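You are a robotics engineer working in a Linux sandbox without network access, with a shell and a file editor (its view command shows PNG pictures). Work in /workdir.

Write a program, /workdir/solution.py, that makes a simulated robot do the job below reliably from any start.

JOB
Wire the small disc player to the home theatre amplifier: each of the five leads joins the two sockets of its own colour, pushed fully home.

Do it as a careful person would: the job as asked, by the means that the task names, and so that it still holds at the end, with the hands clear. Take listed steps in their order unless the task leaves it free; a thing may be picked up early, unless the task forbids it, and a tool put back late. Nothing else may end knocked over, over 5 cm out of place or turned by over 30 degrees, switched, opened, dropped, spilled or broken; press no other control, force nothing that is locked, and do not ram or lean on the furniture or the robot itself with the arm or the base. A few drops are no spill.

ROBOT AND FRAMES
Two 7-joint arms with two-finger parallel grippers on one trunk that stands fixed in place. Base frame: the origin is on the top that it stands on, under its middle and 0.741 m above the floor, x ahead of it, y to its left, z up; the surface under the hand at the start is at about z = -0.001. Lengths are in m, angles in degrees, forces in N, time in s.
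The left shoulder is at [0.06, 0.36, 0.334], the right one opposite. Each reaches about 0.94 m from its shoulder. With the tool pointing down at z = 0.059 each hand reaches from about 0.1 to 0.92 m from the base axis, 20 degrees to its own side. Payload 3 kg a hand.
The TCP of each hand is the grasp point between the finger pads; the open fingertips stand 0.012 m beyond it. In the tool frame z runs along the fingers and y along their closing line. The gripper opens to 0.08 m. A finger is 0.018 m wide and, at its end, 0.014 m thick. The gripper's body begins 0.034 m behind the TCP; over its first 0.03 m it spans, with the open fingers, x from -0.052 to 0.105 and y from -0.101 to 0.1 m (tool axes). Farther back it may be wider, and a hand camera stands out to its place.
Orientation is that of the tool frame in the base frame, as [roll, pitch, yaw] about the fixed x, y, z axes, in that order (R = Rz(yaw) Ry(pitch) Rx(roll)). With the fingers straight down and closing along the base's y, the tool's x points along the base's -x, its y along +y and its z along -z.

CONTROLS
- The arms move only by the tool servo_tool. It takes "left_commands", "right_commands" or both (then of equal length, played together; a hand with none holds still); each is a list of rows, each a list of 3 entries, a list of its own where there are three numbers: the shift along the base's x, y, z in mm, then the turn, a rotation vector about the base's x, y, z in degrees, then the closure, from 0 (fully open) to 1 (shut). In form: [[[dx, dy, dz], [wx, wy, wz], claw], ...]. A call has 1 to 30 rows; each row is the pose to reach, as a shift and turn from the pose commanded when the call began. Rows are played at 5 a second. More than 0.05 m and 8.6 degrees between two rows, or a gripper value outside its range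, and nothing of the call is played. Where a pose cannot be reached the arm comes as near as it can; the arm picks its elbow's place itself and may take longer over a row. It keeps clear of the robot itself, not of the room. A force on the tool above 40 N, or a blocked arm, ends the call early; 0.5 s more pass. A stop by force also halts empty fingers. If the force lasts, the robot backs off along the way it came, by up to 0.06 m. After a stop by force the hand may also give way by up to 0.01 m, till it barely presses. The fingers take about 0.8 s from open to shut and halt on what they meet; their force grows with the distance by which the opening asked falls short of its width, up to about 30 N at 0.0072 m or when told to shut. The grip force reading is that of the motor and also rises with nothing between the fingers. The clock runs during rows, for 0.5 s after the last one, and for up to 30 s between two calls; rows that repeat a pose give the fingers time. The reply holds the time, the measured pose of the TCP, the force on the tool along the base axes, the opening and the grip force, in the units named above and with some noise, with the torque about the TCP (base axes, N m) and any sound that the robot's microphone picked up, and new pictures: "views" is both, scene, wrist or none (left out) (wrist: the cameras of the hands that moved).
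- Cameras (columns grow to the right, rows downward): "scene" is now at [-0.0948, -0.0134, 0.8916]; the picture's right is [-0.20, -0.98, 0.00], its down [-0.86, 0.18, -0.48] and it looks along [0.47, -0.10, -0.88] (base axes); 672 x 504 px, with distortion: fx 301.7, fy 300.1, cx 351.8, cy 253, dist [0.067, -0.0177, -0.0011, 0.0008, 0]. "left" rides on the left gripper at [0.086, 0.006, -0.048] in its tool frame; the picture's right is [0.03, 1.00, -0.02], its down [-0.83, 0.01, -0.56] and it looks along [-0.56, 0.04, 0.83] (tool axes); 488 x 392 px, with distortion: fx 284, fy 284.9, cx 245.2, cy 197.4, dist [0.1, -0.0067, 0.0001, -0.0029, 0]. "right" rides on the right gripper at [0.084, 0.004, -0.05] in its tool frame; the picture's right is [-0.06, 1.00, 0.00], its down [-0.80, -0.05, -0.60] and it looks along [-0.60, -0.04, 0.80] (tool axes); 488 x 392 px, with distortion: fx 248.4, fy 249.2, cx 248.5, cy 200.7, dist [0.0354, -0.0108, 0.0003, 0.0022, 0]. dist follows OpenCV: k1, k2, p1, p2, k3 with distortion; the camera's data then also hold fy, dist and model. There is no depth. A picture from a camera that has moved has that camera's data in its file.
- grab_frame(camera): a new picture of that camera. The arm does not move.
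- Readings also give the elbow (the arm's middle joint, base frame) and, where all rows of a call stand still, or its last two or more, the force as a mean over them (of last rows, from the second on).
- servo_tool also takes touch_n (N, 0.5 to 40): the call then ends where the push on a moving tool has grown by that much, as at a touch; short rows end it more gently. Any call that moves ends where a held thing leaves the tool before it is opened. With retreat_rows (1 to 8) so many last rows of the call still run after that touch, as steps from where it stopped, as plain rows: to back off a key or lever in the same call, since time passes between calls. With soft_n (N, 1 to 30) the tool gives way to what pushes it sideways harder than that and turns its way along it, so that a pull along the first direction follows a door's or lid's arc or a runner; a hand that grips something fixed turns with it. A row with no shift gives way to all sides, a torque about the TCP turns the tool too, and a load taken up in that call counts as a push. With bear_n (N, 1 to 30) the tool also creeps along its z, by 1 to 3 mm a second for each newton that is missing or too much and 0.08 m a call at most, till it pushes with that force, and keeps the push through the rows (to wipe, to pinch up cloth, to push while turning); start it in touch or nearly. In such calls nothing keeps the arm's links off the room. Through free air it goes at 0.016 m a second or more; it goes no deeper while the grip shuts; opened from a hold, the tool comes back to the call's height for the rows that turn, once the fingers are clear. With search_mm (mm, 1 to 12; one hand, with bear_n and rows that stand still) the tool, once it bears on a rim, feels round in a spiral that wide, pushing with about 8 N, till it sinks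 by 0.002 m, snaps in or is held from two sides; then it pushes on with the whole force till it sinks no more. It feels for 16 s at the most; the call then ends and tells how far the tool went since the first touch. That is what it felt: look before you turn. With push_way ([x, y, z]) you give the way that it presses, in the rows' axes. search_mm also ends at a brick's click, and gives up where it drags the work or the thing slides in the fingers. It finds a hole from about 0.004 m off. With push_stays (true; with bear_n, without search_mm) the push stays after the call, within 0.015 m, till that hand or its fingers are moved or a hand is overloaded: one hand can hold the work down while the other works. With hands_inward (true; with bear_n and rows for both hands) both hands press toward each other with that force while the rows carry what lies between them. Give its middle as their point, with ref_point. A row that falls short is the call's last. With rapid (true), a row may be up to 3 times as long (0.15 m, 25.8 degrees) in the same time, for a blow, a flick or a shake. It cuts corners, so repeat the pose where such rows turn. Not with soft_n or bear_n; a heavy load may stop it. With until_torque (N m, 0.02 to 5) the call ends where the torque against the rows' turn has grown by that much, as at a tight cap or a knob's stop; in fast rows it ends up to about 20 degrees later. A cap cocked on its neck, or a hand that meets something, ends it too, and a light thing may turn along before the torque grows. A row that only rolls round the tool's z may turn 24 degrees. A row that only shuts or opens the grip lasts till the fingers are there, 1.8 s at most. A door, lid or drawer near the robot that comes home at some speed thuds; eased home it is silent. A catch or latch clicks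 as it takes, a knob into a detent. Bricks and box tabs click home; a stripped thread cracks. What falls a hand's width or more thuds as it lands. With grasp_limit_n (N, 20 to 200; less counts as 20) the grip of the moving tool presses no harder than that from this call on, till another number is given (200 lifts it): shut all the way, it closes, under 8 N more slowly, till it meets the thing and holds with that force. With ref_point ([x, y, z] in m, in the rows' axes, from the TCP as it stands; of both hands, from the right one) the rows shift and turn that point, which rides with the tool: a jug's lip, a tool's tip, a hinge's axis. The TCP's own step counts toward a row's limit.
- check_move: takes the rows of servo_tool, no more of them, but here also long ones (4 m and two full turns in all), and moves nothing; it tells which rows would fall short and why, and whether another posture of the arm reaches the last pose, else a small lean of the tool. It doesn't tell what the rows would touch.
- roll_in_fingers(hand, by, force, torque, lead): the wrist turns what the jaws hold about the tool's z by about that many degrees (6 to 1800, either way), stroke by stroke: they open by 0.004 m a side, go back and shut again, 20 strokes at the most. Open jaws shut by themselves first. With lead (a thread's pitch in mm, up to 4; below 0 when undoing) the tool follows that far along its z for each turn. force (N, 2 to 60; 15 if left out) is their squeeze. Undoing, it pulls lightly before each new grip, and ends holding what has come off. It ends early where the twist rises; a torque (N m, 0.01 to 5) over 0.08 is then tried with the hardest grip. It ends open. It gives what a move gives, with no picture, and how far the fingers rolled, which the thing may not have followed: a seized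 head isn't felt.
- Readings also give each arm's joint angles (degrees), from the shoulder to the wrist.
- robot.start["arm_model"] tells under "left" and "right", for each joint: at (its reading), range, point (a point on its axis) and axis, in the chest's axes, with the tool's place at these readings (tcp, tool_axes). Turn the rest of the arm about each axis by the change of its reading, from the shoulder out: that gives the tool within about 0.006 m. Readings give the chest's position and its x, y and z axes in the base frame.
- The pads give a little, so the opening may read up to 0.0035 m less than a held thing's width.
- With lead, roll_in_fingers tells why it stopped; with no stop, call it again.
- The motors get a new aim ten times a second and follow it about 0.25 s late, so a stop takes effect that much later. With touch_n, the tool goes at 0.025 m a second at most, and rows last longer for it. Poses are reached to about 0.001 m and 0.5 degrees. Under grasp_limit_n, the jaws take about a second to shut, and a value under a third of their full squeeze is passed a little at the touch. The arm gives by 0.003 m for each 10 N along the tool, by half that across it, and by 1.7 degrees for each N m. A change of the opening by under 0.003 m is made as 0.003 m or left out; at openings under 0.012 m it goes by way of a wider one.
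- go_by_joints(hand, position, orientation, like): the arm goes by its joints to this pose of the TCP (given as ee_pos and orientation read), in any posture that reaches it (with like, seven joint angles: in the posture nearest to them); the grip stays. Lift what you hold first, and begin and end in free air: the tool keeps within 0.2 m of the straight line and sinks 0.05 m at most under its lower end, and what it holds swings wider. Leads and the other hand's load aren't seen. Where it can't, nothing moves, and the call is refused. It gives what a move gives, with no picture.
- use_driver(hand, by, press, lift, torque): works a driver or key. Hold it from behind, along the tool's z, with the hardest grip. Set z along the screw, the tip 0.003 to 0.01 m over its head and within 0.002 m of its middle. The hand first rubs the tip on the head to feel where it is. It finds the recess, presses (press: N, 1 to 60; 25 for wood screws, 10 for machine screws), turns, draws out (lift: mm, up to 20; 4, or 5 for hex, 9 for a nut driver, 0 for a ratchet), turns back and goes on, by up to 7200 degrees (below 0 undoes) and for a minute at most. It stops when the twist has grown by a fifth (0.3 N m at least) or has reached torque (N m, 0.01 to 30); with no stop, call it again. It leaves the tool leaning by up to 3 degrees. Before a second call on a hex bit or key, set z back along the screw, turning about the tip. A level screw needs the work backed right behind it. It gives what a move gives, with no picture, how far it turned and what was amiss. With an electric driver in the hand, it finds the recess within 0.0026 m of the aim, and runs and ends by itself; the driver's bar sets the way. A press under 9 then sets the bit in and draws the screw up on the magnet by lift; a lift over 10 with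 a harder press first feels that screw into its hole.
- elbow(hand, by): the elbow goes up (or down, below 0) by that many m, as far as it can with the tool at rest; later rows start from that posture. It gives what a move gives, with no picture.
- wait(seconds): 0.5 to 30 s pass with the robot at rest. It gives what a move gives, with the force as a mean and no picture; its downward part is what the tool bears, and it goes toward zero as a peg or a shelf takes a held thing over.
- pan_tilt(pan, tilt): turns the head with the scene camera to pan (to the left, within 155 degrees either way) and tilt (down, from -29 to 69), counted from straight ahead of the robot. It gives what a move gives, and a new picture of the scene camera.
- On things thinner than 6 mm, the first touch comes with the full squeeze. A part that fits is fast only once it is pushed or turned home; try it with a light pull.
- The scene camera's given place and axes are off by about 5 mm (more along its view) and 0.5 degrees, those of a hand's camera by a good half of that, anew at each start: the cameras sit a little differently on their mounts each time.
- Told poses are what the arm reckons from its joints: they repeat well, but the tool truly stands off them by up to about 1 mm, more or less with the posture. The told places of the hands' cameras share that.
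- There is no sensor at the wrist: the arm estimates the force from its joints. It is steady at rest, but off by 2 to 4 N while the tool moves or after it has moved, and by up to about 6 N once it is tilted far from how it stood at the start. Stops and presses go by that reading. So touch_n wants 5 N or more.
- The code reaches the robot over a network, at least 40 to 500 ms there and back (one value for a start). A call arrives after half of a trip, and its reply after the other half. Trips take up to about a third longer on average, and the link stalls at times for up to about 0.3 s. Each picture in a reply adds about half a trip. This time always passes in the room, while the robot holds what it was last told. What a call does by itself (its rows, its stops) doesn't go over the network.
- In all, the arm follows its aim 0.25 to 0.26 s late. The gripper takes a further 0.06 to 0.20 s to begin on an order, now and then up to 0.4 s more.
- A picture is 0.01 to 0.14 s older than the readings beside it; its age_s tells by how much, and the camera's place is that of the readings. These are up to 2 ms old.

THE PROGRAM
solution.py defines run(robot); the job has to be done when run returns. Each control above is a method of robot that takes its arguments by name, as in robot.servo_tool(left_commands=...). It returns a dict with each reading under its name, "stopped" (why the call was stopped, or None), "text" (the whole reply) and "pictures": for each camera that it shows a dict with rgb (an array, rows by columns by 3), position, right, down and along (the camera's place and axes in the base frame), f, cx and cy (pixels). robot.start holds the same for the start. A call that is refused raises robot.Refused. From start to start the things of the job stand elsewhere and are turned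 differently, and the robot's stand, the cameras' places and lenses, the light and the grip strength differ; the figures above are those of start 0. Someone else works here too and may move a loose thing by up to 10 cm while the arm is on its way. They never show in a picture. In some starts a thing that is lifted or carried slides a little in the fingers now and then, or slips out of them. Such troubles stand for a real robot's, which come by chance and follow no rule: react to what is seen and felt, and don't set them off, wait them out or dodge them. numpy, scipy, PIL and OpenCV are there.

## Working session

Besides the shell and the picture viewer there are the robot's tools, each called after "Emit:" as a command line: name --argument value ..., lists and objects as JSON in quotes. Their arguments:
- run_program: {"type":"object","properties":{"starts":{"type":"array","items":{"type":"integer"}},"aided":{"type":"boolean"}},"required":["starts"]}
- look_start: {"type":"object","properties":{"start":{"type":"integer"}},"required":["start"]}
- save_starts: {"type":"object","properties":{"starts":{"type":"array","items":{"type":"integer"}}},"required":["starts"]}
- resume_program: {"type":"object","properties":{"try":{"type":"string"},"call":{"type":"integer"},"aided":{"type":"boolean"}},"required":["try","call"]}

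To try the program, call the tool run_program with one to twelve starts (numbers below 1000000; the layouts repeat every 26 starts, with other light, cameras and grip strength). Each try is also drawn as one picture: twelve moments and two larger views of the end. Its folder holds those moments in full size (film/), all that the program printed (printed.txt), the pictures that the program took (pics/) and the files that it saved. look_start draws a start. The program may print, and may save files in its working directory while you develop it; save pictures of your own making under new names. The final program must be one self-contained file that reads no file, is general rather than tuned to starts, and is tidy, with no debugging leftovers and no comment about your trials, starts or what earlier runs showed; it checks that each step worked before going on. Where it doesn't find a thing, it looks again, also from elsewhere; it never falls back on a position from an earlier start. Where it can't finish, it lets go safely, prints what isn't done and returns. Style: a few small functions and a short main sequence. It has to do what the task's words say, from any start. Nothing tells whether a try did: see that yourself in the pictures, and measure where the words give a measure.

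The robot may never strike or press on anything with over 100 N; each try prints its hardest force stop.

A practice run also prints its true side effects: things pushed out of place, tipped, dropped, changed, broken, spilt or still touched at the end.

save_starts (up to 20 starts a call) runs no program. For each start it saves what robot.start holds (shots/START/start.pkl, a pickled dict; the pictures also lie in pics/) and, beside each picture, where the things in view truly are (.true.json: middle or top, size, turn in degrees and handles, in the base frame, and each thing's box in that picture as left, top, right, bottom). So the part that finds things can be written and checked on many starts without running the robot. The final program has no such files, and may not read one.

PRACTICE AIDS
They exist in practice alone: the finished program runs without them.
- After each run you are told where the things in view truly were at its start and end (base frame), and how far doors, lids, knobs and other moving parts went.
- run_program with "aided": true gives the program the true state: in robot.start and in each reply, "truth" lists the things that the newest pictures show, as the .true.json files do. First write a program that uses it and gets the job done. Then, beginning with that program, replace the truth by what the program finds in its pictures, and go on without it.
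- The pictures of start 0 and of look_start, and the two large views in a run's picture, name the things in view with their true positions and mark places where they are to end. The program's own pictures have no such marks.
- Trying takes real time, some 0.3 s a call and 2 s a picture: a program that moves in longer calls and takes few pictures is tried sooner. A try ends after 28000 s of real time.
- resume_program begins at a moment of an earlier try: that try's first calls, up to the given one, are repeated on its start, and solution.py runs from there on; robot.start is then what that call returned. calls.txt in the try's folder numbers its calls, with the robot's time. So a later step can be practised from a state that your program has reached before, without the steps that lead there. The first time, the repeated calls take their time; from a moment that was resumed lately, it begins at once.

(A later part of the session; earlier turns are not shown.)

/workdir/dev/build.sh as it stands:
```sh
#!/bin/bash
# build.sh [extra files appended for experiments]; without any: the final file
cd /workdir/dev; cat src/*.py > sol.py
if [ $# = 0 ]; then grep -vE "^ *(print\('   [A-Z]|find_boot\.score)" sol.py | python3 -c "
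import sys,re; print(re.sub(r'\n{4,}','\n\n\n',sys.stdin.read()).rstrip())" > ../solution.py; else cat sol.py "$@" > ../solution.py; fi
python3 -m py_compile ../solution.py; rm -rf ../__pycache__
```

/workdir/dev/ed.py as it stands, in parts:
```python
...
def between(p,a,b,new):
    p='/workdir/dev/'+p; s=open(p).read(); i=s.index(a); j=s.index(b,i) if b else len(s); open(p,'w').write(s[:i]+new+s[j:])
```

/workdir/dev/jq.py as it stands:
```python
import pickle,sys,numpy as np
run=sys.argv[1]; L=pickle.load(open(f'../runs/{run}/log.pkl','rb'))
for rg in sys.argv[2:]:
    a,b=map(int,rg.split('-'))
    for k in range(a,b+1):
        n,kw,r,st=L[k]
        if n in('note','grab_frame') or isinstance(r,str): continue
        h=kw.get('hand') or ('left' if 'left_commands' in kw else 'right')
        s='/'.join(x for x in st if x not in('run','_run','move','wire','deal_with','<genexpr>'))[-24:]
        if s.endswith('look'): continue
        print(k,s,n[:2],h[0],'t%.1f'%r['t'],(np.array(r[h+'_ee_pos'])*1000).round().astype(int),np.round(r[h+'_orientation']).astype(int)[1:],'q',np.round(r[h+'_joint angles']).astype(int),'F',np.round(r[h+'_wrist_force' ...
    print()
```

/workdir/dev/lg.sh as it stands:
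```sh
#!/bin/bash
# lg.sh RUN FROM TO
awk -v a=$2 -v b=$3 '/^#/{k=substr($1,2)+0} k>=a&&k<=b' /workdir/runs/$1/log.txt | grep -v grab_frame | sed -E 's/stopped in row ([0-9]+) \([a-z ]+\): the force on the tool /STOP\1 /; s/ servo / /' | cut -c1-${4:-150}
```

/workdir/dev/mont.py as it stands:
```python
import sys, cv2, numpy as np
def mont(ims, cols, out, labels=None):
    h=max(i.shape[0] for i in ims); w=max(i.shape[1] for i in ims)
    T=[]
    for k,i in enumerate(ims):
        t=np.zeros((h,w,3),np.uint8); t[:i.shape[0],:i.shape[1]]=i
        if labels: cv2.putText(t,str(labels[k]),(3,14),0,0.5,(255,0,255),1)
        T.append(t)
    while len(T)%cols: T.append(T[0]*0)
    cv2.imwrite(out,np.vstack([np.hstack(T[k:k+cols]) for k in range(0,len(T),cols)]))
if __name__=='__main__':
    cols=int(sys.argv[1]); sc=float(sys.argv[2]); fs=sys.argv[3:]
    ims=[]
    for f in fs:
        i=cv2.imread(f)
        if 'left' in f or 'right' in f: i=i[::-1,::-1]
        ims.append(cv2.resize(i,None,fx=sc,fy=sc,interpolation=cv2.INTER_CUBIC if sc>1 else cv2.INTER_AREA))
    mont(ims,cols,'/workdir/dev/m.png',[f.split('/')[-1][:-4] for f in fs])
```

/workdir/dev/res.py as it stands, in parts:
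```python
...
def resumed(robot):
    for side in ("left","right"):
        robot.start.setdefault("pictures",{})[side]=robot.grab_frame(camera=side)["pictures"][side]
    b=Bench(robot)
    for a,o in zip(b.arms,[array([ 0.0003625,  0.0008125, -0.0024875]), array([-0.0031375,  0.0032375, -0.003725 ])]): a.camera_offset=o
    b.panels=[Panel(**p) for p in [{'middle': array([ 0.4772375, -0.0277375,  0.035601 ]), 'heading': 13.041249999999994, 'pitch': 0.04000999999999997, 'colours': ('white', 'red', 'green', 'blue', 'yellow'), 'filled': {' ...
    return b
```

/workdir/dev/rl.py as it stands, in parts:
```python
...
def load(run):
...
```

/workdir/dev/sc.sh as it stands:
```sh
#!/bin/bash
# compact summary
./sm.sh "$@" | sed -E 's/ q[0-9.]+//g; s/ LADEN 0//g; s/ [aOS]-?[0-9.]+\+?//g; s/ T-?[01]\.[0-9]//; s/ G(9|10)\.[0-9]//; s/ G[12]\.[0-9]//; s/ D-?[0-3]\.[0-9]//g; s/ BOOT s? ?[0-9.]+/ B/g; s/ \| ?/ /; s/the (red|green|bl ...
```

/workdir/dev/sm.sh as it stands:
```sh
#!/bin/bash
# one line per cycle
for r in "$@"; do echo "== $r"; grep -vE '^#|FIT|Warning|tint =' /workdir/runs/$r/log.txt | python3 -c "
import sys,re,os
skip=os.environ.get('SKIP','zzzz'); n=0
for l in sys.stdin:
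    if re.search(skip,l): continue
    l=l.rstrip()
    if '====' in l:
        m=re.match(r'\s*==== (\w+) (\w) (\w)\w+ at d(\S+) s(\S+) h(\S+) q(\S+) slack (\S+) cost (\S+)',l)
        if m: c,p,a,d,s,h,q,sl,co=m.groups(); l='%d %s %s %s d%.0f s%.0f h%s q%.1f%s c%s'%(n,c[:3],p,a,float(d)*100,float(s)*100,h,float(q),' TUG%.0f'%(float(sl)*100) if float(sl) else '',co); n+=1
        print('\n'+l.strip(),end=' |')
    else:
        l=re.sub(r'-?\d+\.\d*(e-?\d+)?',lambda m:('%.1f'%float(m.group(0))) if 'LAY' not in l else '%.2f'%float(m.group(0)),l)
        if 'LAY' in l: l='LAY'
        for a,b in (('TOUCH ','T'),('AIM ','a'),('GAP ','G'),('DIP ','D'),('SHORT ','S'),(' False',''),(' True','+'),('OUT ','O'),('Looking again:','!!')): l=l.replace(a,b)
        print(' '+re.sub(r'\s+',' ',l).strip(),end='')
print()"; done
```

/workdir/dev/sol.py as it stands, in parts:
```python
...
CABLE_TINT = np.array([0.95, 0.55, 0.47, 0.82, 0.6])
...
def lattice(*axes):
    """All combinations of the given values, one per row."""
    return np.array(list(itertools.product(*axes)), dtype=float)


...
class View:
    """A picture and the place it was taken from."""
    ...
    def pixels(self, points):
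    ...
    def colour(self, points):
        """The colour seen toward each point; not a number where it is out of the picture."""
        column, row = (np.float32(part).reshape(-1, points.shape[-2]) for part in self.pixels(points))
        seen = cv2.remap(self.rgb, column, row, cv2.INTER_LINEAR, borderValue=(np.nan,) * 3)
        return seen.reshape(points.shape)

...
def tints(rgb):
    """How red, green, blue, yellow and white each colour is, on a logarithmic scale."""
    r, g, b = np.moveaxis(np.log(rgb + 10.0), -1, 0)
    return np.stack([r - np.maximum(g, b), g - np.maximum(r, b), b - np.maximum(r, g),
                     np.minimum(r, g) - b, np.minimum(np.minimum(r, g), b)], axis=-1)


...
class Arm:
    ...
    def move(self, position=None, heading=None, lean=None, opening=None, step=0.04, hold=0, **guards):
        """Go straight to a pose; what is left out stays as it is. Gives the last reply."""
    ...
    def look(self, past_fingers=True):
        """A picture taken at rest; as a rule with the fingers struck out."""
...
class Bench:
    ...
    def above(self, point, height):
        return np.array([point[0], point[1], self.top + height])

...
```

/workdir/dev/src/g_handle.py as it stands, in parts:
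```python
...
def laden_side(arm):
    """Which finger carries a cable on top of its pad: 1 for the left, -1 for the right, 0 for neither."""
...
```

View /workdir/dev/m.png

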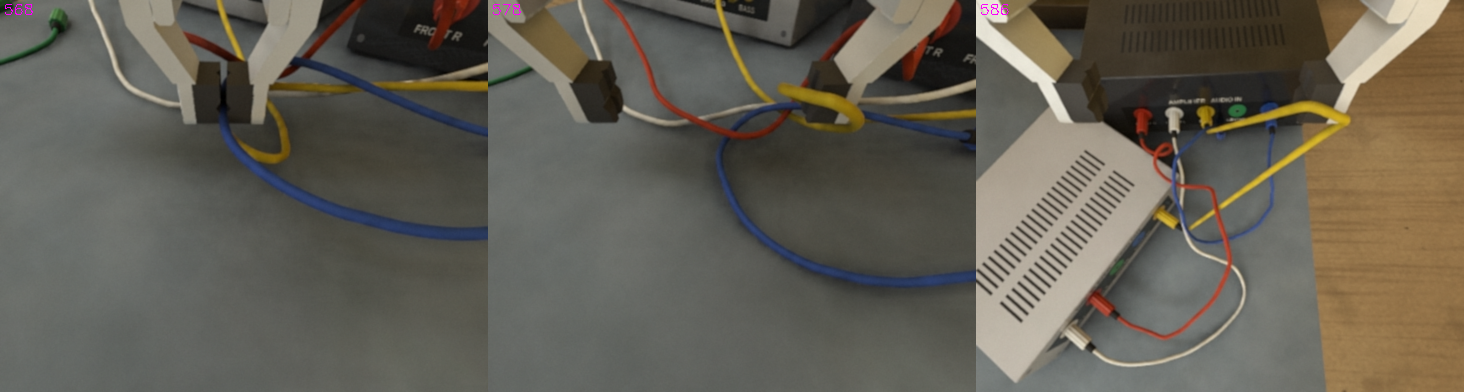

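```bash
cd /workdir/dev && cat > t34.py <<'E'
import pickle,numpy as np,cv2,warnings
from sol import *
from mont import mont
warnings.simplefilter('ignore')
D=pickle.load(open('fing.pkl','rb')); R=[]
for d in D:
    view=View(d['pic'],d['rot'].apply(d['off'])); across=d['gap']/2+np.linspace(0.001,0.008,8); m=[]
    for xs,zs in (([0.003,0.006,0.009],[-0.0055]),([0.009],np.linspace(-0.004,0.008,7))):
        pts=np.array([lattice(xs,s*across,zs) for s in (1,-1)])
        rgb=view.colour(d['pos']+pts@d['rot'].as_matrix().T)
        tint=np.maximum(tints(rgb),0)/(CABLE_TINT*(1,1,1,1,2))
        m.append(np.sum(np.any(tint-np.nanpercentile(tint,25,axis=(0,1))>0.5,axis=-1),axis=1))
    m=np.array(m); t=m.sum(0); s=np.argmax(t)
    c,r=view.pixels(d['pos']+d['rot'].apply([[0.009,(1,-1)[s]*(d['gap']/2+0.005),0]])); 
    p=cv2.getRectSubPix(d['pic']['rgb'],(110,110),(float(c[0]),float(r[0])))[::-1,::-1,::-1].copy()
    R.append((t.max(),p,f"{d['run'][9:]}:{d['k']} {m[0,s]}+{m[1,s]}"))
R.sort(key=lambda r:-r[0]); print([int(r[0]) for r in R[:70]])
mont([r[1] for r in R[:56]],14,'m.png',[r[2] for r in R[:56]])
E
python3 t34.py
```

```text
[46, 42, 28, 26, 26, 25, 24, 24, 23, 23, 23, 22, 22, 22, 21, 19, 17, 17, 17, 16, 16, 16, 15, 15, 15, 14, 14, 14, 13, 12, 12, 12, 11, 11, 11, 10, 10, 9, 8, 8, 8, 7, 6, 5, 4, 4, 4, 4, 3, 3, 3, 3, 3, 3, 3, 3, 3, 3, 3, 3, 3, 3, 3, 3, 3, 3, 3, 2, 2, 2]
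```

View /workdir/dev/m.png

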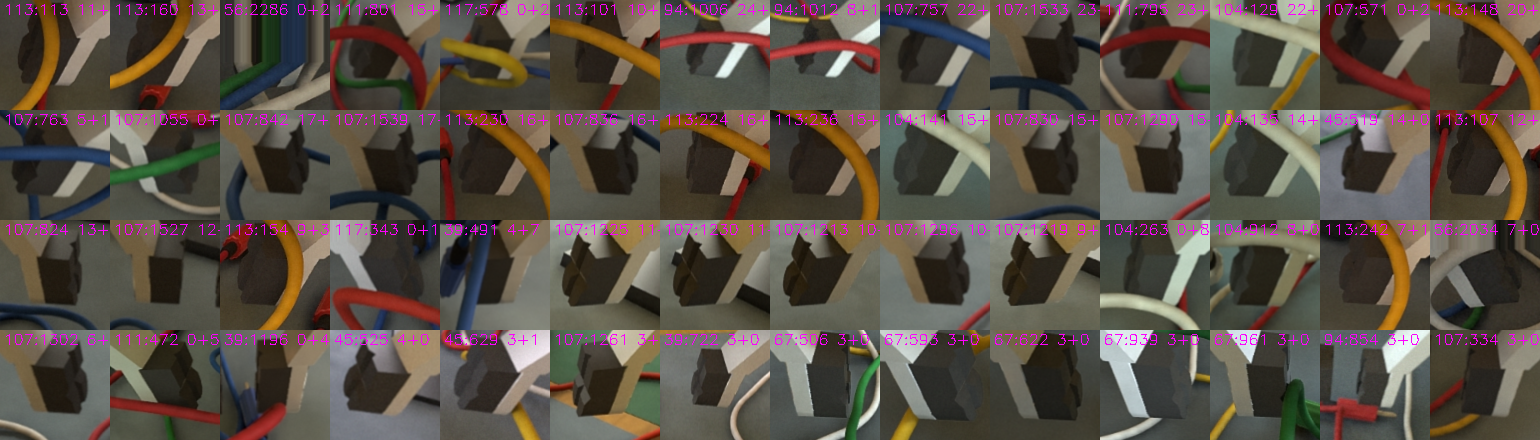

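```bash
cd /workdir/dev && cat mkres.py x6.py; ./sc.sh 035_start113 035_start111; python3 jq.py 035_start113 92-99 138-146 214-222 | sed -E 's/ +/ /g; s/ q \[[^]]*\]//' | cut -c1-70
```

```text
# mkres.py run k(log index of the last call before a survey or pick): writes res.py with resumed(robot) -> bench
import sys,rl,numpy as np
from sol import *
run,k=sys.argv[1],int(sys.argv[2])
L=rl.load(run); b=Bench(rl.Fake(L)); N=[x[3] for x in L[:k] if x[0]=='note'][-1] if sys.argv[3:] else [x[3] for x in L[k:] if x[0]=='note'][0]
print('call',k-sum(x[0]=='note' for x in L[:k]),'t',L[k][2].get('t'))
np.set_printoptions(precision=8,legacy='1.25')
open('res.py','w').write(f'''
from numpy import array
def resumed(robot):
    for side in ("left","right"):
        robot.start.setdefault("pictures",{{}})[side]=robot.grab_frame(camera=side)["pictures"][side]
    b=Bench(robot)
    for a,o in zip(b.arms,{[a.camera_offset for a in b.arms]!r}): a.camera_offset=o
    b.panels=[Panel(**p) for p in {[{**p,'home':set(p['filled'])} for p in N['panels']]!r}]; b.top={N['top']!r}
    return b
''')
def run(robot):
    global MOST_STEPS
    MOST_STEPS=4
    b=resumed(robot); wire(b)

== 035_start113;;0 yel P r d9 s2 h38 c0.7 B;1 yel A r d4 s-2 h37 TUG6 c2.8 LAY LADEN -1 LADEN -1 LADEN -1;2 yel A r d3 s-7 h18 TUG5 c3.3 LAY LADEN -1 LADEN -1 LADEN -1;3 yel A l d4 s-4 h61 TUG21 c5.6 LAY;4 yel A r d3 s-0 h28 TUG5 c4.3 LAY LADEN -1 LADEN -1 LADEN -1 LADEN -1;5 yel A l d6 s-6 h94 TUG13 c5.5 LAY;6 yel A l d13 s-12 h-9 c0.6 ;7 whi P r d8 s12 h7 TUG13 c3.7 LAY;8 whi P r d12 s21 h9 TUG5 c3.3 LAY;9 whi P r d18 s26 h68 c0.7 ;10 whi A l d8 s12 h5 c0.6 ;11 red A l d8 s-22 h-32 TUG6 c3.2 LAY;12 red A l d7 s-1 h7 c0.6 ;13 red P l d9 s0 h-28 TUG8 c3.1 RISE 12.0 LAY;14 red P r d15 s17 h46 c0.7 B;15 blu P r d12 s-20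 h-73 TUG25 c6.1HALF LAY;16 blu A l d12 s-18 h-38 c0.6 ;17 blu P l d16 s-5 h-110 c0.8 T2.9 !! beside.;18 blu P r d16 s-5 h-108 TUG13 c3.9 LAY REFUSED go_by_joints it found no way there; nothing moved;19 blu P r d13 s-5 h-74 TUG11 c4.3 LAY;20 blu P r d17 s3 h41 c0.7 ;21 gre A l d8 s22 h-7 c0.7HALF LAY;22 gre P l d8 s28 h29 c0.7 ;23 gre A l d22 s-2 h-80 c0.7 ;==== inspect All ten plugs are home.;
== 035_start111;;0 yel P r d13 s2 h26 c0.6 ;1 yel A r d9 s-4 h46 c0.7 ;2 whi P l d8 s14 h1 c0.6 !! plug notseen.;3 whi A r d9 s8 h0 c0.6 ;4 whi P r d8 s14 h39 c0.6 B;5 red P l d8 s-13 h-16 c0.5HALF LAY TAUT;6 red P l d9 s-10 h-11 TUG9 c3.8HALF LAY;7 red P l d20 s2 h-5 c0.6 ;8 red A l d9 s-13 h-11 c0.6 T11.0 !! beside.;9 red A l d9 s-14 h-19 TUG17 c4.7 LAY;10 red A l d13 s-8 h-52 TUG12 c4.5 LAY;11 red A l d20 s-7 h-60 TUG11 c4.8 LAY;12 red A l d18 s2 h-29 TUG9 c5.4 LAY;13 red A l d25 s0 h-39 TUG10 c6.0 LAY;14 blu P l d17 s-6 h-73 TUG6 c2.7 LAY;15 blu A r d19 s13 h57 c0.8 ;16 blu P l d11 s-9 h24 TUG6 c3.2 LAY;17 blu P l d13 s-14 h-2 c0.7 ;18 gre A r d13 s20 h11 TUG10 c3.2HALF LAY;19 gre P r d18 s22 h34 c0.6 ;20 gre A l d17 s0 h-17 c0.6 ;21 red A r d14 s3 h130 TUG4 c11.8 T7.5 !! beside.;22 red A r d14 s2 h141 TUG13 c12.8 RISE 12.0 LAY LADEN -1 LADEN -1;23 red A r d6 s3 h129 TUG21 c10.0 T4.0 RISE 12.0 RISE 24.0 G0.0 !! notalone.;24 red A l d13 s-3 h-134 c5.6 T3.5 !! beside.;25 red A l d13 s-3 h-134 c10.6 T3.7 !! beside.;26 red A l d13 s-3 h-132 c15.6 T3.4 !! beside.;27 red A r d13 s-3 h-132 TUG4 c16.1 T7.0 !! beside.;28 red A l d2 s3 h48 TUG23 c17.4 T6.3 RISE 12.0 RISE 24.0 G0.0 !! notalone.;29 red A l d13 s-3 h-106 TUG5 c15.3 T9.8 !! beside.;30 red A r d2 s1 h18 TUG20 c13.2 LAY;31 red A l d14 s13 h-27 c5.8 B;==== inspect BOOT p 6.2 BOOT p 2.0 BOOT p 2.0 All ten plugs are home.
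94 lay_down se r t161.4 [380 -58 114] [ 0 -166] F [-1 1 -3] g2 
95 lay_down se r t164.4 [342 -30 139] [ 0 168] F [ 2 1 -1] g2 
96 lay_down se r t170.1 [304 -23 24] [ 0 168] F [0 1 0] g2 
97 lay_down/press se r t173.4 [304 -23 11] [ 0 168] F [-1 2 -1] g2 
98 lay_down se r t175.3 [304 -22 12] [ 0 168] F [-1 2 -1] g50 
99 shed_cable se r t176.6 [304 -23 49] [ 0 168] F [ 0 2 -2] g50 

138 pick_up/reach se r t238.5 [379 -92 39] [ 0 180] F [ 1 1 -2] g1 
141 lay_down se r t244.9 [379 -92 114] [ 0 180] F [ 0 3 -2] g1 
142 lay_down se r t248.6 [330 -47 131] [ 0 -171] F [3 3 0] g1 
143 lay_down se r t254.0 [300 -52 23] [ 0 -172] F [1 5 0] g1 
144 lay_down/press se r t257.1 [300 -51 14] [ 0 -172] F [1 3 2] g1 row
145 lay_down se r t259.0 [300 -51 15] [ 0 -172] F [ 1 2 -1] g46 
146 shed_cable se r t260.2 [300 -51 50] [ 0 -172] F [ 1 2 -2] g46 

214 pick_up/reach se r t382.7 [400 -35 39] [ 0 178] F [1 0 0] g3 
217 lay_down se r t389.3 [401 -36 115] [ 0 179] F [ 2 4 -2] g3 
218 lay_down se r t392.4 [354 -6 131] [ 0 -172] F [ 0 1 -1] g3 
219 lay_down se r t397.8 [323 -10 23] [ 0 -171] F [2 1 0] g3 
220 lay_down/press se r t401.2 [323 -10 11] [ 0 -171] F [2 2 1] g3 
221 lay_down se r t403.0 [323 -10 12] [ 0 -171] F [1 2 1] g46 
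222 shed_cable se r t404.3 [323 -10 49] [ 0 -172] F [ 0 3 -1] g46 
```

```bash
cd /workdir/dev && ./sm.sh 035_start111 | tail -2; n=$(grep -c '^#' ../runs/035_start111/log.txt); ./lg.sh 035_start111 1040 1160 | grep -vE 'let_go|swing|look' | sed -E 's/ o\[[^]]*\]//; s/.*push_from_behind/pfb/; s/#[0-9]+ //' | cut -c1-110; python3 pl.py 1.5 035_start113@1,2,3 035_start111@5,6,8,9,10,13
```

```text
31 red A l d14 s13 h-27 q1.0 c5.8 | O-1.3 q85 T0.9 G10.6 D2.0 q90 S6.6 S6.6 S7.7 O3.2 q76 BOOT s 5.9 O3.5 q86
==== inspect | O1.0 q88 O1.2 q63 O11.0 q58 O6.5 q86 O0.8 q127 O11.2 q57 BOOT p 6.2 O-0.5 q92 O6.5 q86 BOOT p 2.0 O5.2 q80 BOOT p 2.0 O2.8 q91 O4.0 q86 O1.5 q69 O1.5 q61 O1.7 q104 O1.7 q120 All ten plugs are home.
insert/push l t1879.3 p[0.4757, -0.1022, 0.0415] F[-25.0, 4.6, -7.4] g0.0103  
insert/push l t1880.3 p[0.4756, -0.1022, 0.0414] F[-8.1, -1.1, -7.9] g0.0103  
push_home/face_panel/reach l t1886.7 p[0.43, -0.1427, 0.1181] F[0.7, 0.0, -0.6] g0.0799  
   FIT [ 0.4904 -0.1809  0.0328] -1.76 0.03922 [0.84 1.22 1.24 0.47 0.78] 0.024 True
   OUT 3.2499999999999996 q76
pfb/reach l t1890.3 p[0.4505, -0.1017, 0.0729] F[-2.7, 1.9, -0.5] g0.0185  
pfb/reach l t1892.6 p[0.45, -0.1011, 0.0372] F[-1.4, 1.3, -1.5] g0.0185  
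pfb l t1894.0 p[0.45, -0.1012, 0.0369] F[-1.5, 1.0, -1.5] g0.0057  
pfb/push l t1895.5 p[0.4502, -0.1016, 0.0358] F[-12.2, 1.4, -1.1] g0.0057  
pfb/push l t1897.0 p[0.4505, -0.1016, 0.0357] F[-20.1, 3.3, 0.0] g0.0057  
pfb/push l t1898.5 p[0.4531, -0.1011, 0.0371] F[-21.9, 3.6, -2.3] g0.0059  
pfb/push l t1899.9 p[0.4546, -0.1007, 0.036] F[-26.6, 2.2, -0.7] g0.0059  
pfb/push l t1901.3 p[0.4548, -0.1007, 0.0358] F[-31.7, 2.9, 0.2] g0.0059  
pfb/push l t1902.8 p[0.4551, -0.1, 0.0366] F[-27.3, 0.1, -8.2] g0.0059  
pfb/push l t1904.2 p[0.4552, -0.1005, 0.0356] F[-31.0, 2.1, -1.5] g0.0059 snap 
pfb/push l t1905.7 p[0.4553, -0.1004, 0.0357] F[-31.6, 0.3, -4.6] g0.0059  
pfb/push l t1906.7 p[0.4553, -0.1002, 0.0356] F[-7.6, -5.4, -2.5] g0.0059  
   BOOT s 5.8999999999999995
push_home/face_panel/reach l t1913.3 p[0.4312, -0.1405, 0.1174] F[-1.6, 0.1, -1.0] g0.0801  
   FIT [ 0.4904 -0.1806  0.0328] -1.68 0.03922 [0.88 1.3  1.3  0.51 0.77] 0.024 True
   OUT 3.4999999999999996 q86
   FIT [0.4966 0.093  0.0342] -1.06 0.03902 [1.04 0.76 0.57 0.55 0.53] 0.012 True
   FIT [ 0.4884 -0.1795  0.0336] -2.16 0.03922 [0.25 1.03 1.   0.59 0.63] 0.012 True
  ==== inspect
inspect/inspect/face_panel/reach l t1932.4 p[0.4367, 0.0941, 0.1179] F[-2.4, 2.0, 0.5] g0.0801  
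   FIT [0.4971 0.0926 0.0328] -1.04 0.03902 [1.22 1.01 0.71 0.7  0.64] 0.024 True
   OUT 1.0000000000000009 q88
   OUT 1.2499999999999993 q63
   OUT 11.0 q58
   OUT 6.500000000000001 q86
   OUT 0.7500000000000007 q127
inspect/inspect/push_home/face_panel/reach l t1935.2 p[0.4358, 0.0736, 0.1176] F[-2.0, 1.0, -1.4] g0.0801  
   FIT [0.4968 0.0924 0.0333] -1.11 0.03902 [0.8  1.01 0.72 0.69 1.07] 0.024 True
   OUT 11.25 q57
pfb/reach l t1938.8 p[0.4516, 0.0546, 0.0724] F[-1.8, 1.6, -0.6] g0.0183  
pfb/reach l t1941.1 p[0.4498, 0.0535, 0.0398] F[-4.3, 1.8, 7.1] g0.0174  
pfb/reach elbow l t1942.9 p[0.4499, 0.0533, 0.0395] F[-2.6, 1.9, 7.6] g0.0172  
pfb l t1945.1 p[0.4497, 0.0531, 0.0384] F[-3.2, -0.6, 3.9] g0.0075  
pfb/push l t1946.5 p[0.4503, 0.0534, 0.038] F[-13.1, 0.5, 2.9] g0.007  
pfb/push l t1948.0 p[0.4508, 0.0536, 0.0382] F[-21.2, 0.7, 3.1] g0.007  
pfb/push l t1949.5 p[0.451, 0.0534, 0.0389] F[-22.4, 1.0, 1.2] g0.0068  
pfb/push l t1951.0 p[0.451, 0.0533, 0.0391] F[-24.2, 0.9, -1.2] g0.0068  
pfb/push l t1952.5 p[0.4516, 0.0533, 0.0384] F[-24.5, 1.7, 2.8] g0.007  
pfb/push l t1953.9 p[0.4515, 0.0538, 0.0387] F[-21.4, -4.1, 0.6] g0.007  
pfb/push l t1955.4 p[0.4517, 0.0534, 0.0385] F[-24.3, 1.6, 1.7] g0.007  
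pfb/push l t1956.8 p[0.4512, 0.0538, 0.0409] F[-25.1, 2.4, -4.7] g0.0064  
pfb/push l t1958.3 p[0.4511, 0.0543, 0.0411] F[-23.2, -3.0, -4.4] g0.0066  
pfb/push l t1959.7 p[0.4513, 0.0539, 0.0396] F[-24.4, 2.6, -0.9] g0.0066  
pfb/push l t1960.8 p[0.4507, 0.054, 0.0411] F[-9.4, 0.8, -1.5] g0.0062  
   BOOT p 6.2
inspect/inspect/push_home/face_panel/reach l t1967.3 p[0.4362, 0.0741, 0.1175] F[-0.4, -0.4, -1.9] g0.0796  
   FIT [0.4967 0.0925 0.0332] -0.74 0.03902 [0.8  1.02 0.74 0.7  1.08] 0.024 True
   OUT -0.5000000000000004 q92
inspect/inspect/push_home/face_panel/reach l t1970.1 p[0.4367, 0.0545, 0.1171] F[-3.1, 1.5, 0.5] g0.0796  
   FIT [0.497  0.0925 0.0331] -0.96 0.03902 [0.97 0.93 0.79 0.72 1.11] 0.024 True
   OUT 6.500000000000001 q86
pfb/reach l t1973.7 p[0.4502, 0.0151, 0.0727] F[-1.5, 1.9, -1.9] g0.0185  
pfb/reach l t1976.0 p[0.4506, 0.0148, 0.0386] F[-1.7, -0.4, 3.9] g0.0183  
pfb l t1977.3 p[0.4497, 0.0151, 0.0367] F[-5.4, 0.6, 1.3] g0.002  
pfb/push l t1978.7 p[0.4501, 0.015, 0.0363] F[-12.6, 2.6, 1.4] g0.002  
pfb/push l t1980.2 p[0.4501, 0.0153, 0.0367] F[-21.5, 3.1, 0.9] g0.002  
pfb/push l t1981.6 p[0.4501, 0.0153, 0.0367] F[-24.8, 3.2, 1.4] g0.002  
pfb/push l t1983.0 p[0.4501, 0.0157, 0.038] F[-24.7, -1.0, -2.8] g0.002  
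pfb/push l t1984.5 p[0.4501, 0.0157, 0.0361] F[-23.3, 1.0, 2.9] g0.002  
pfb/push l t1985.9 p[0.4502, 0.0167, 0.0369] F[-22.8, -2.9, -1.1] g0.002  
pfb/push l t1987.4 p[0.4505, 0.0155, 0.0362] F[-25.5, 2.5, 0.6] g0.002  
pfb/push l t1988.8 p[0.4503, 0.0159, 0.0387] F[-21.6, 0.2, -6.8] g0.0022  
pfb/push l t1990.3 p[0.4503, 0.0168, 0.038] F[-23.7, -2.8, -3.6] g0.0022  
pfb/push l t1991.7 p[0.4504, 0.0153, 0.0378] F[-23.7, 3.0, -2.4] g0.0022  
pfb/push l t1992.7 p[0.4497, 0.0162, 0.0388] F[-8.8, -1.2, -3.0] g0.002  
   BOOT p 2.0
inspect/inspect/push_home/face_panel/reach l t1999.3 p[0.4355, 0.0544, 0.1174] F[-2.4, 1.0, -2.1] g0.0796  
   FIT [0.4973 0.0924 0.0327] -0.95 0.03902 [0.9  0.85 0.71 0.63 1.01] 0.024 True
   OUT 5.25 q80
pfb/reach l t2002.9 p[0.4521, 0.0155, 0.073] F[-1.7, 0.2, -2.0] g0.018  
pfb/reach l t2005.2 p[0.4506, 0.0143, 0.0388] F[-1.3, 2.3, 5.7] g0.0183  
pfb l t2006.6 p[0.4493, 0.0157, 0.0367] F[-7.0, 3.1, 0.0] g0.0024  
pfb/push l t2008.1 p[0.4497, 0.0152, 0.0364] F[-15.0, 3.4, 1.5] g0.0024  
pfb/push l t2009.5 p[0.4498, 0.0144, 0.0363] F[-25.3, 1.3, 0.7] g0.002  
pfb/push l t2011.0 p[0.4498, 0.0147, 0.0366] F[-22.6, 1.2, -2.0] g0.002  
pfb/push l t2012.4 p[0.4495, 0.015, 0.0373] F[-23.9, 0.1, -3.7] g0.0022  
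pfb/push l t2013.9 p[0.4498, 0.0144, 0.0362] F[-24.8, -0.8, 1.4] g0.002  
pfb/push l t2015.3 p[0.4498, 0.0155, 0.0362] F[-21.2, -4.7, -1.2] g0.0022  
pfb/push l t2016.7 p[0.4499, 0.0145, 0.0358] F[-24.6, 1.5, 0.6] g0.002  
pfb/push l t2018.2 p[0.4499, 0.0145, 0.0381] F[-22.0, -0.2, -7.5] g0.002  
pfb/push l t2019.7 p[0.4504, 0.016, 0.0378] F[-24.8, -0.2, -4.4] g0.002  
pfb/push l t2021.1 p[0.4504, 0.0155, 0.0377] F[-23.3, 4.8, -4.6] g0.002  
pfb/push l t2022.2 p[0.4499, 0.0158, 0.0382] F[-7.7, -0.1, -1.8] g0.002  
   BOOT p 2.0
inspect/inspect/push_home/face_panel/reach l t2028.8 p[0.4368, 0.0539, 0.1181] F[-1.5, 1.3, -0.8] g0.0801  
   FIT [0.4967 0.0916 0.0333] -0.83 0.03902 [0.95 1.   0.76 0.7  1.07] 0.024 True
   OUT 2.750000000000001 q91
inspect/inspect/face_panel/reach l t2041.9 p[0.4283, -0.1773, 0.1176] F[-1.8, 1.6, -0.6] g0.0801  
   FIT [ 0.4906 -0.1808  0.0325] -1.70 0.03922 [0.83 1.32 1.31 0.88 0.53] 0.024 True
   OUT 4.0 q86
   OUT 1.4999999999999996 q69
   OUT 1.4999999999999996 q61
   OUT 1.7499999999999998 q104
   OUT 1.7499999999999998 q120
All ten plugs are home.
```

View /workdir/dev/m.png

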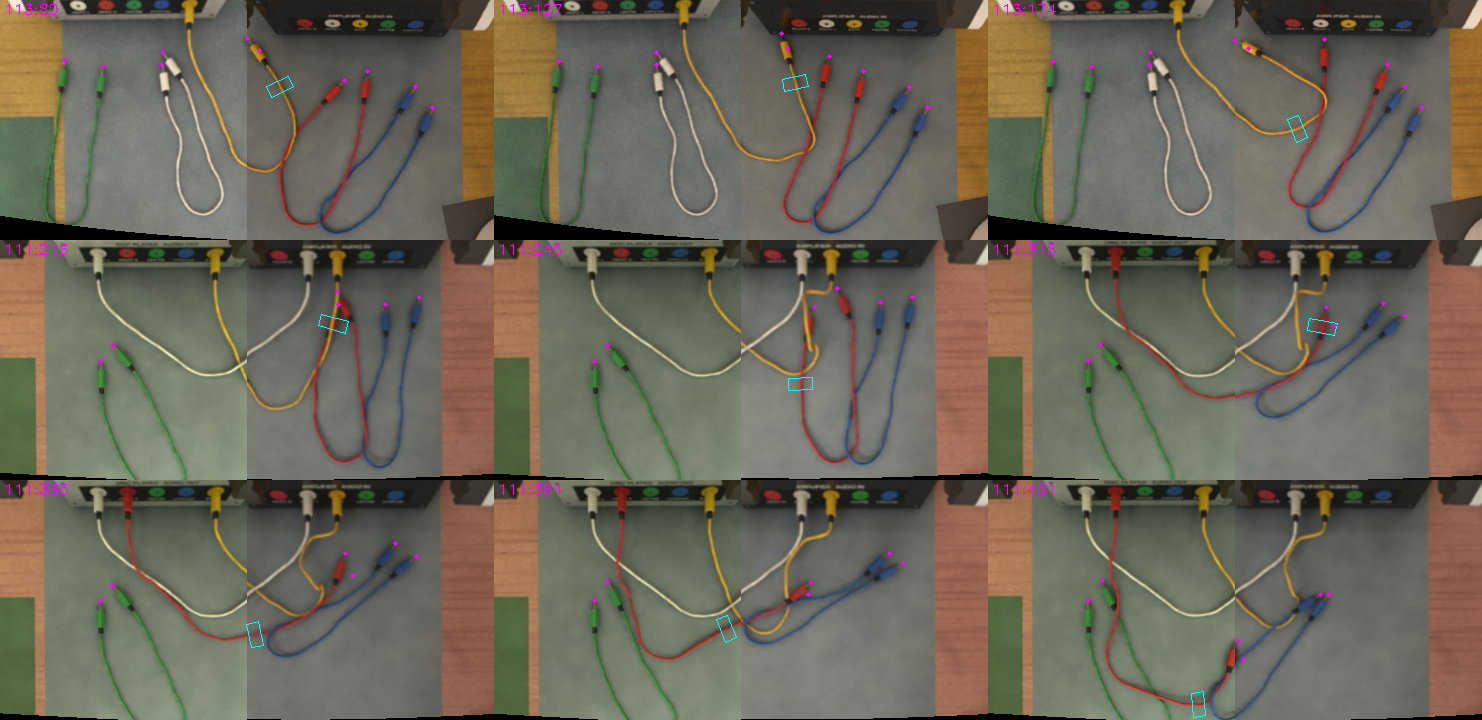

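```bash
cd /workdir/dev && python3 - <<'E'
from ed import *
between('src/g_handle.py','def laden_side','def pick_up','''def laden_side(arm):
    """Which finger carries a cable on its black pad: 1 for the left, -1 for the right, 0 for neither."""
    view, across, marks = arm.look(past_fingers=False), arm.gap / 2 + np.linspace(0.001, 0.008, 8), np.zeros(2)
    for depths, heights, glare in (([0.003, 0.006, 0.009], [-0.0055], 3), ([0.009], np.linspace(-0.004, 0.008, 7), 2)):
        rgb = np.array([view.colour(arm.position + arm.rotation.apply(lattice(depths, side * across, heights)))
                        for side in (1, -1)])
        if not np.isnan(rgb).all():
            tint = np.maximum(tints(rgb), 0) / (CABLE_TINT * (1, 1, 1, 1, glare))
            marks += np.sum(np.any(tint - np.nanpercentile(tint, 25, axis=(0, 1)) > 0.5, axis=-1), axis=1)
    print('   MARKS', marks)
    return np.sign(marks[0] - marks[1]) * (marks.max() >= 6)


''')
E
sed -i 's/for xs,zs in ((\[0.003,0.006,0.009\],\[-0.0055\]),(\[0.009\],np.linspace(-0.004,0.008,7)))/for xs,zs,gl in (([0.003,0.006,0.009],[-0.0055],3),([0.009],np.linspace(-0.004,0.008,7),2))/; s/(1,1,1,1,2)/(1,1,1,1,gl)/' t34.py; sed -i 's/print(\[int(r\[0\]) for r in R\[:70\]\])/print([r[2] for r in R[:48]])/' t34.py; python3 t34.py
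cat > x10.py <<'E'
def run(robot):
    b=resumed(robot); arm=min(b.arms,key=lambda a:a.position[2]); arm.opening=0.0
    arm.look()
    arm.move(b.above(arm.position,0.04),step=0.01); arm.look()
    arm.move(opening=0.025,hold=4); laden_side(arm)
    arm.move(b.above(arm.position,0.085),touch_n=8); laden_side(arm)
E
python3 mkres.py 035_start113 97 prev; python3 mkres.py 035_start113 220 prev; python3 mkres.py 035_start113 144 prev; ./build.sh res.py x10.py dbg2.py dbg.py
```

```text
['113:113 11+35', '113:160 13+29', '56:2286 0+28', '111:801 15+11', '117:578 0+26', '113:101 10+15', '94:1006 24+0', '94:1012 8+16', '107:757 22+1', '111:795 23+0', '107:571 0+22', '113:148 20+2', '104:129 21+0', '107:763 5+16', '107:1055 0+19', '113:230 16+1', '113:224 16+0', '113:236 15+1', '107:1533 15+0', '113:107 12+2', '104:135 13+0', '104:141 13+0', '113:154 9+3', '117:343 0+12', '39:491 3+7', '107:836 9+0', '107:842 9+0', '104:263 0+8', '104:912 8+0', '113:242 7+1', '107:1225 7+0', '107:1230 7+0', '107:830 6+0', '107:1213 6+0', '107:1219 6+0', '56:2034 5+0', '111:472 0+5', '39:1196 0+4', '45:629 3+1', '67:506 3+0', '67:593 3+0', '67:961 3+0', '107:795 3+0', '117:470 0+3', '104:706 1+1', '39:722 2+0', '45:525 0+2', '67:1005 2+0']
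call 95 t 173.4
call 215 t 401.2
call 141 t 257.1
```

```bash
cd /workdir/dev; ls; wc -l src/*.py; cat build.sh; cat x10.py; cat dbg.py dbg2.py
```

```text
A.npy
base.py
build.sh
cam.py
dbg.py
dbg2.py
ed.py
fing.pkl
fresh.py
ft.py
ih.py
jq.py
lay.py
ledge.pkl
lg.sh
m.png
m0.png
m1.png
m2.png
mkres.py
mont.py
ph.py
pl.py
pr.py
pu.py
pv.py
res.py
rl.py
sc.sh
sm.sh
sol.py
src
src_031
src_032
src_034
st.py
sv.py
t1.py
t10.py
t11.py
t12.py
t13.py
t14.py
t15.py
t16.py
t17.py
t18.py
t19.py
t2.py
t20.py
t21.py
t22.py
t23.py
t24.py
t25.py
t26.py
t27.py
t27b.py
t28.py
t29.py
t3.py
t30.py
t31.py
t32.py
t33.py
t34.py
t4.py
t5.py
t6.py
t7.py
t8.py
t9.py
x1.py
x10.py
x2.py
x3.py
x4.py
x5.py
x6.py
x7.py
x8.py
x9.py
  189 src/a_head.py
   94 src/b_panel.py
  106 src/c_arm.py
  110 src/d_plugs.py
  182 src/e_bench.py
  194 src/f_plan.py
  286 src/g_handle.py
   45 src/h_main.py
 1206 total
#!/bin/bash
# build.sh [extra files appended for experiments]; without any: the final file
cd /workdir/dev; cat src/*.py > sol.py
if [ $# = 0 ]; then grep -vE "^ *(print\('   [A-Z]|find_boot\.score)" sol.py | python3 -c "
import sys,re; print(re.sub(r'\n{4,}','\n\n\n',sys.stdin.read()).rstrip())" > ../solution.py; else cat sol.py "$@" > ../solution.py; fi
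python3 -m py_compile ../solution.py; rm -rf ../__pycache__
def run(robot):
    b=resumed(robot); arm=min(b.arms,key=lambda a:a.position[2]); arm.opening=0.0
    arm.look()
    arm.move(b.above(arm.position,0.04),step=0.01); arm.look()
    arm.move(opening=0.025,hold=4); laden_side(arm)
    arm.move(b.above(arm.position,0.085),touch_n=8); laden_side(arm)


# ======== development only
import pickle as _pk, zlib as _z, time as _t, traceback as _tb
np.set_printoptions(precision=4, suppress=True, linewidth=200)
_LOG=[]
class _Spy:
    def __init__(s, robot):
        s._r=robot; s.Refused=robot.Refused; s.start=robot.start; s._note('start',{},robot.start)
    def _note(s,name,kw,r):
        d=dict(r)
        d['pictures']={c:{**{k:v for k,v in p.items() if k!='rgb'},'crc':_z.crc32(np.ascontiguousarray(p['rgb']).tobytes())} for c,p in (r.get('pictures') or {}).items()}
        st=[f.name for f in _tb.extract_stack()[:-2] if 'solution' in f.filename]
        _LOG.append((name,kw,d,st))
        h=kw.get('hand') or kw.get('camera') or ('left' if 'left_commands' in kw else 'right')
        if name!='grab_frame' and h+'_ee_pos' in r:
            print(f"#{len(_LOG)-1} {'/'.join(x for x in st if x not in('run','_run','move','wire','deal_with'))[-48:]} {name[:5]} {h[0]} t{r['t']} p{r[h+'_ee_pos']} o{r[h+'_orientation']} F{r[h+'_wrist_force']} g{r[h+'_finger_gap']} {r.get('heard') or ''} {(r.get('stopped') or '')[:150]}")
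        else: print(f"#{len(_LOG)-1} {name} {h}")
    def __getattr__(s,name):
        f=getattr(s._r,name)
        def g(**kw):
            try: r=f(**kw)
            except s.Refused as e:
                _LOG.append((name,kw,str(e),[])); print('REFUSED',name,str(e)[:300]); raise
            s._note(name,kw,r); return r
        return g
_run=run
def run(robot):
    import sys
    out=sys.stdout; sys.stdout=open('log.txt','w',buffering=1)
    try: _run(_Spy(robot))
    finally:
        _pk.dump(_LOG,open('log.pkl','wb')); sys.stdout.close(); sys.stdout=out
        print(''.join(l for l in open('log.txt') if l[0] not in '# LR')[-600:])

_fp=fit_panel
def fit_panel(panel,views,doubt,**k):
    ok=_fp(panel,views,doubt,**k)
    print('   FIT',panel.middle,'%.2f %.5f'%(panel.heading,panel.pitch),np.round(disc_scores(views[-1],panel,np.array([[*panel.middle,panel.heading,panel.pitch]]),0.0015)[0],2),doubt,ok)
    return ok
_fb=find_boot
def find_boot(view,middle,heading,shifts):
    r=_fb(view,middle,heading,shifts); inhand=shifts[:,3].any()
    print('   DIP' if inhand else '   OUT',None if r is None else r[3] if inhand else -r[0]*1000,'q%d'%(find_boot.score*100)); return r
_in=inspect
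def inspect(bench):
    print('  ==== inspect'); _in(bench)
_dw=deal_with
def deal_with(bench,plug,panel,grip):
    d=plug.middle-bench.point(0,0,0)
    print('  ====',plug.colour,'PA'[panel is bench.panels[1]],grip.arm.side,'at d%.3f s%.3f h%.0f q%.2f'%(-d@along(bench.heading),d@leftward(bench.heading),wrapped(plug.heading-bench.heading),plug.quality),'slack %.3f cost %.1f%s'%(grip.slack,grip.cost,'HALF'*bool(grip.halfway)))
    _LOG.append(('note',{},'note',dict(plugs=[vars(p) for p in bench.plugs],cables=bench.cables,grip={k:v for k,v in vars(grip).items() if k!='arm'},panels=[{**vars(p),'filled':set(p.filled)} for p in bench.panels],top=bench.top,tried={k:list(v) for k,v in bench.tried.items()})))
    return _dw(bench,plug,panel,grip)
```

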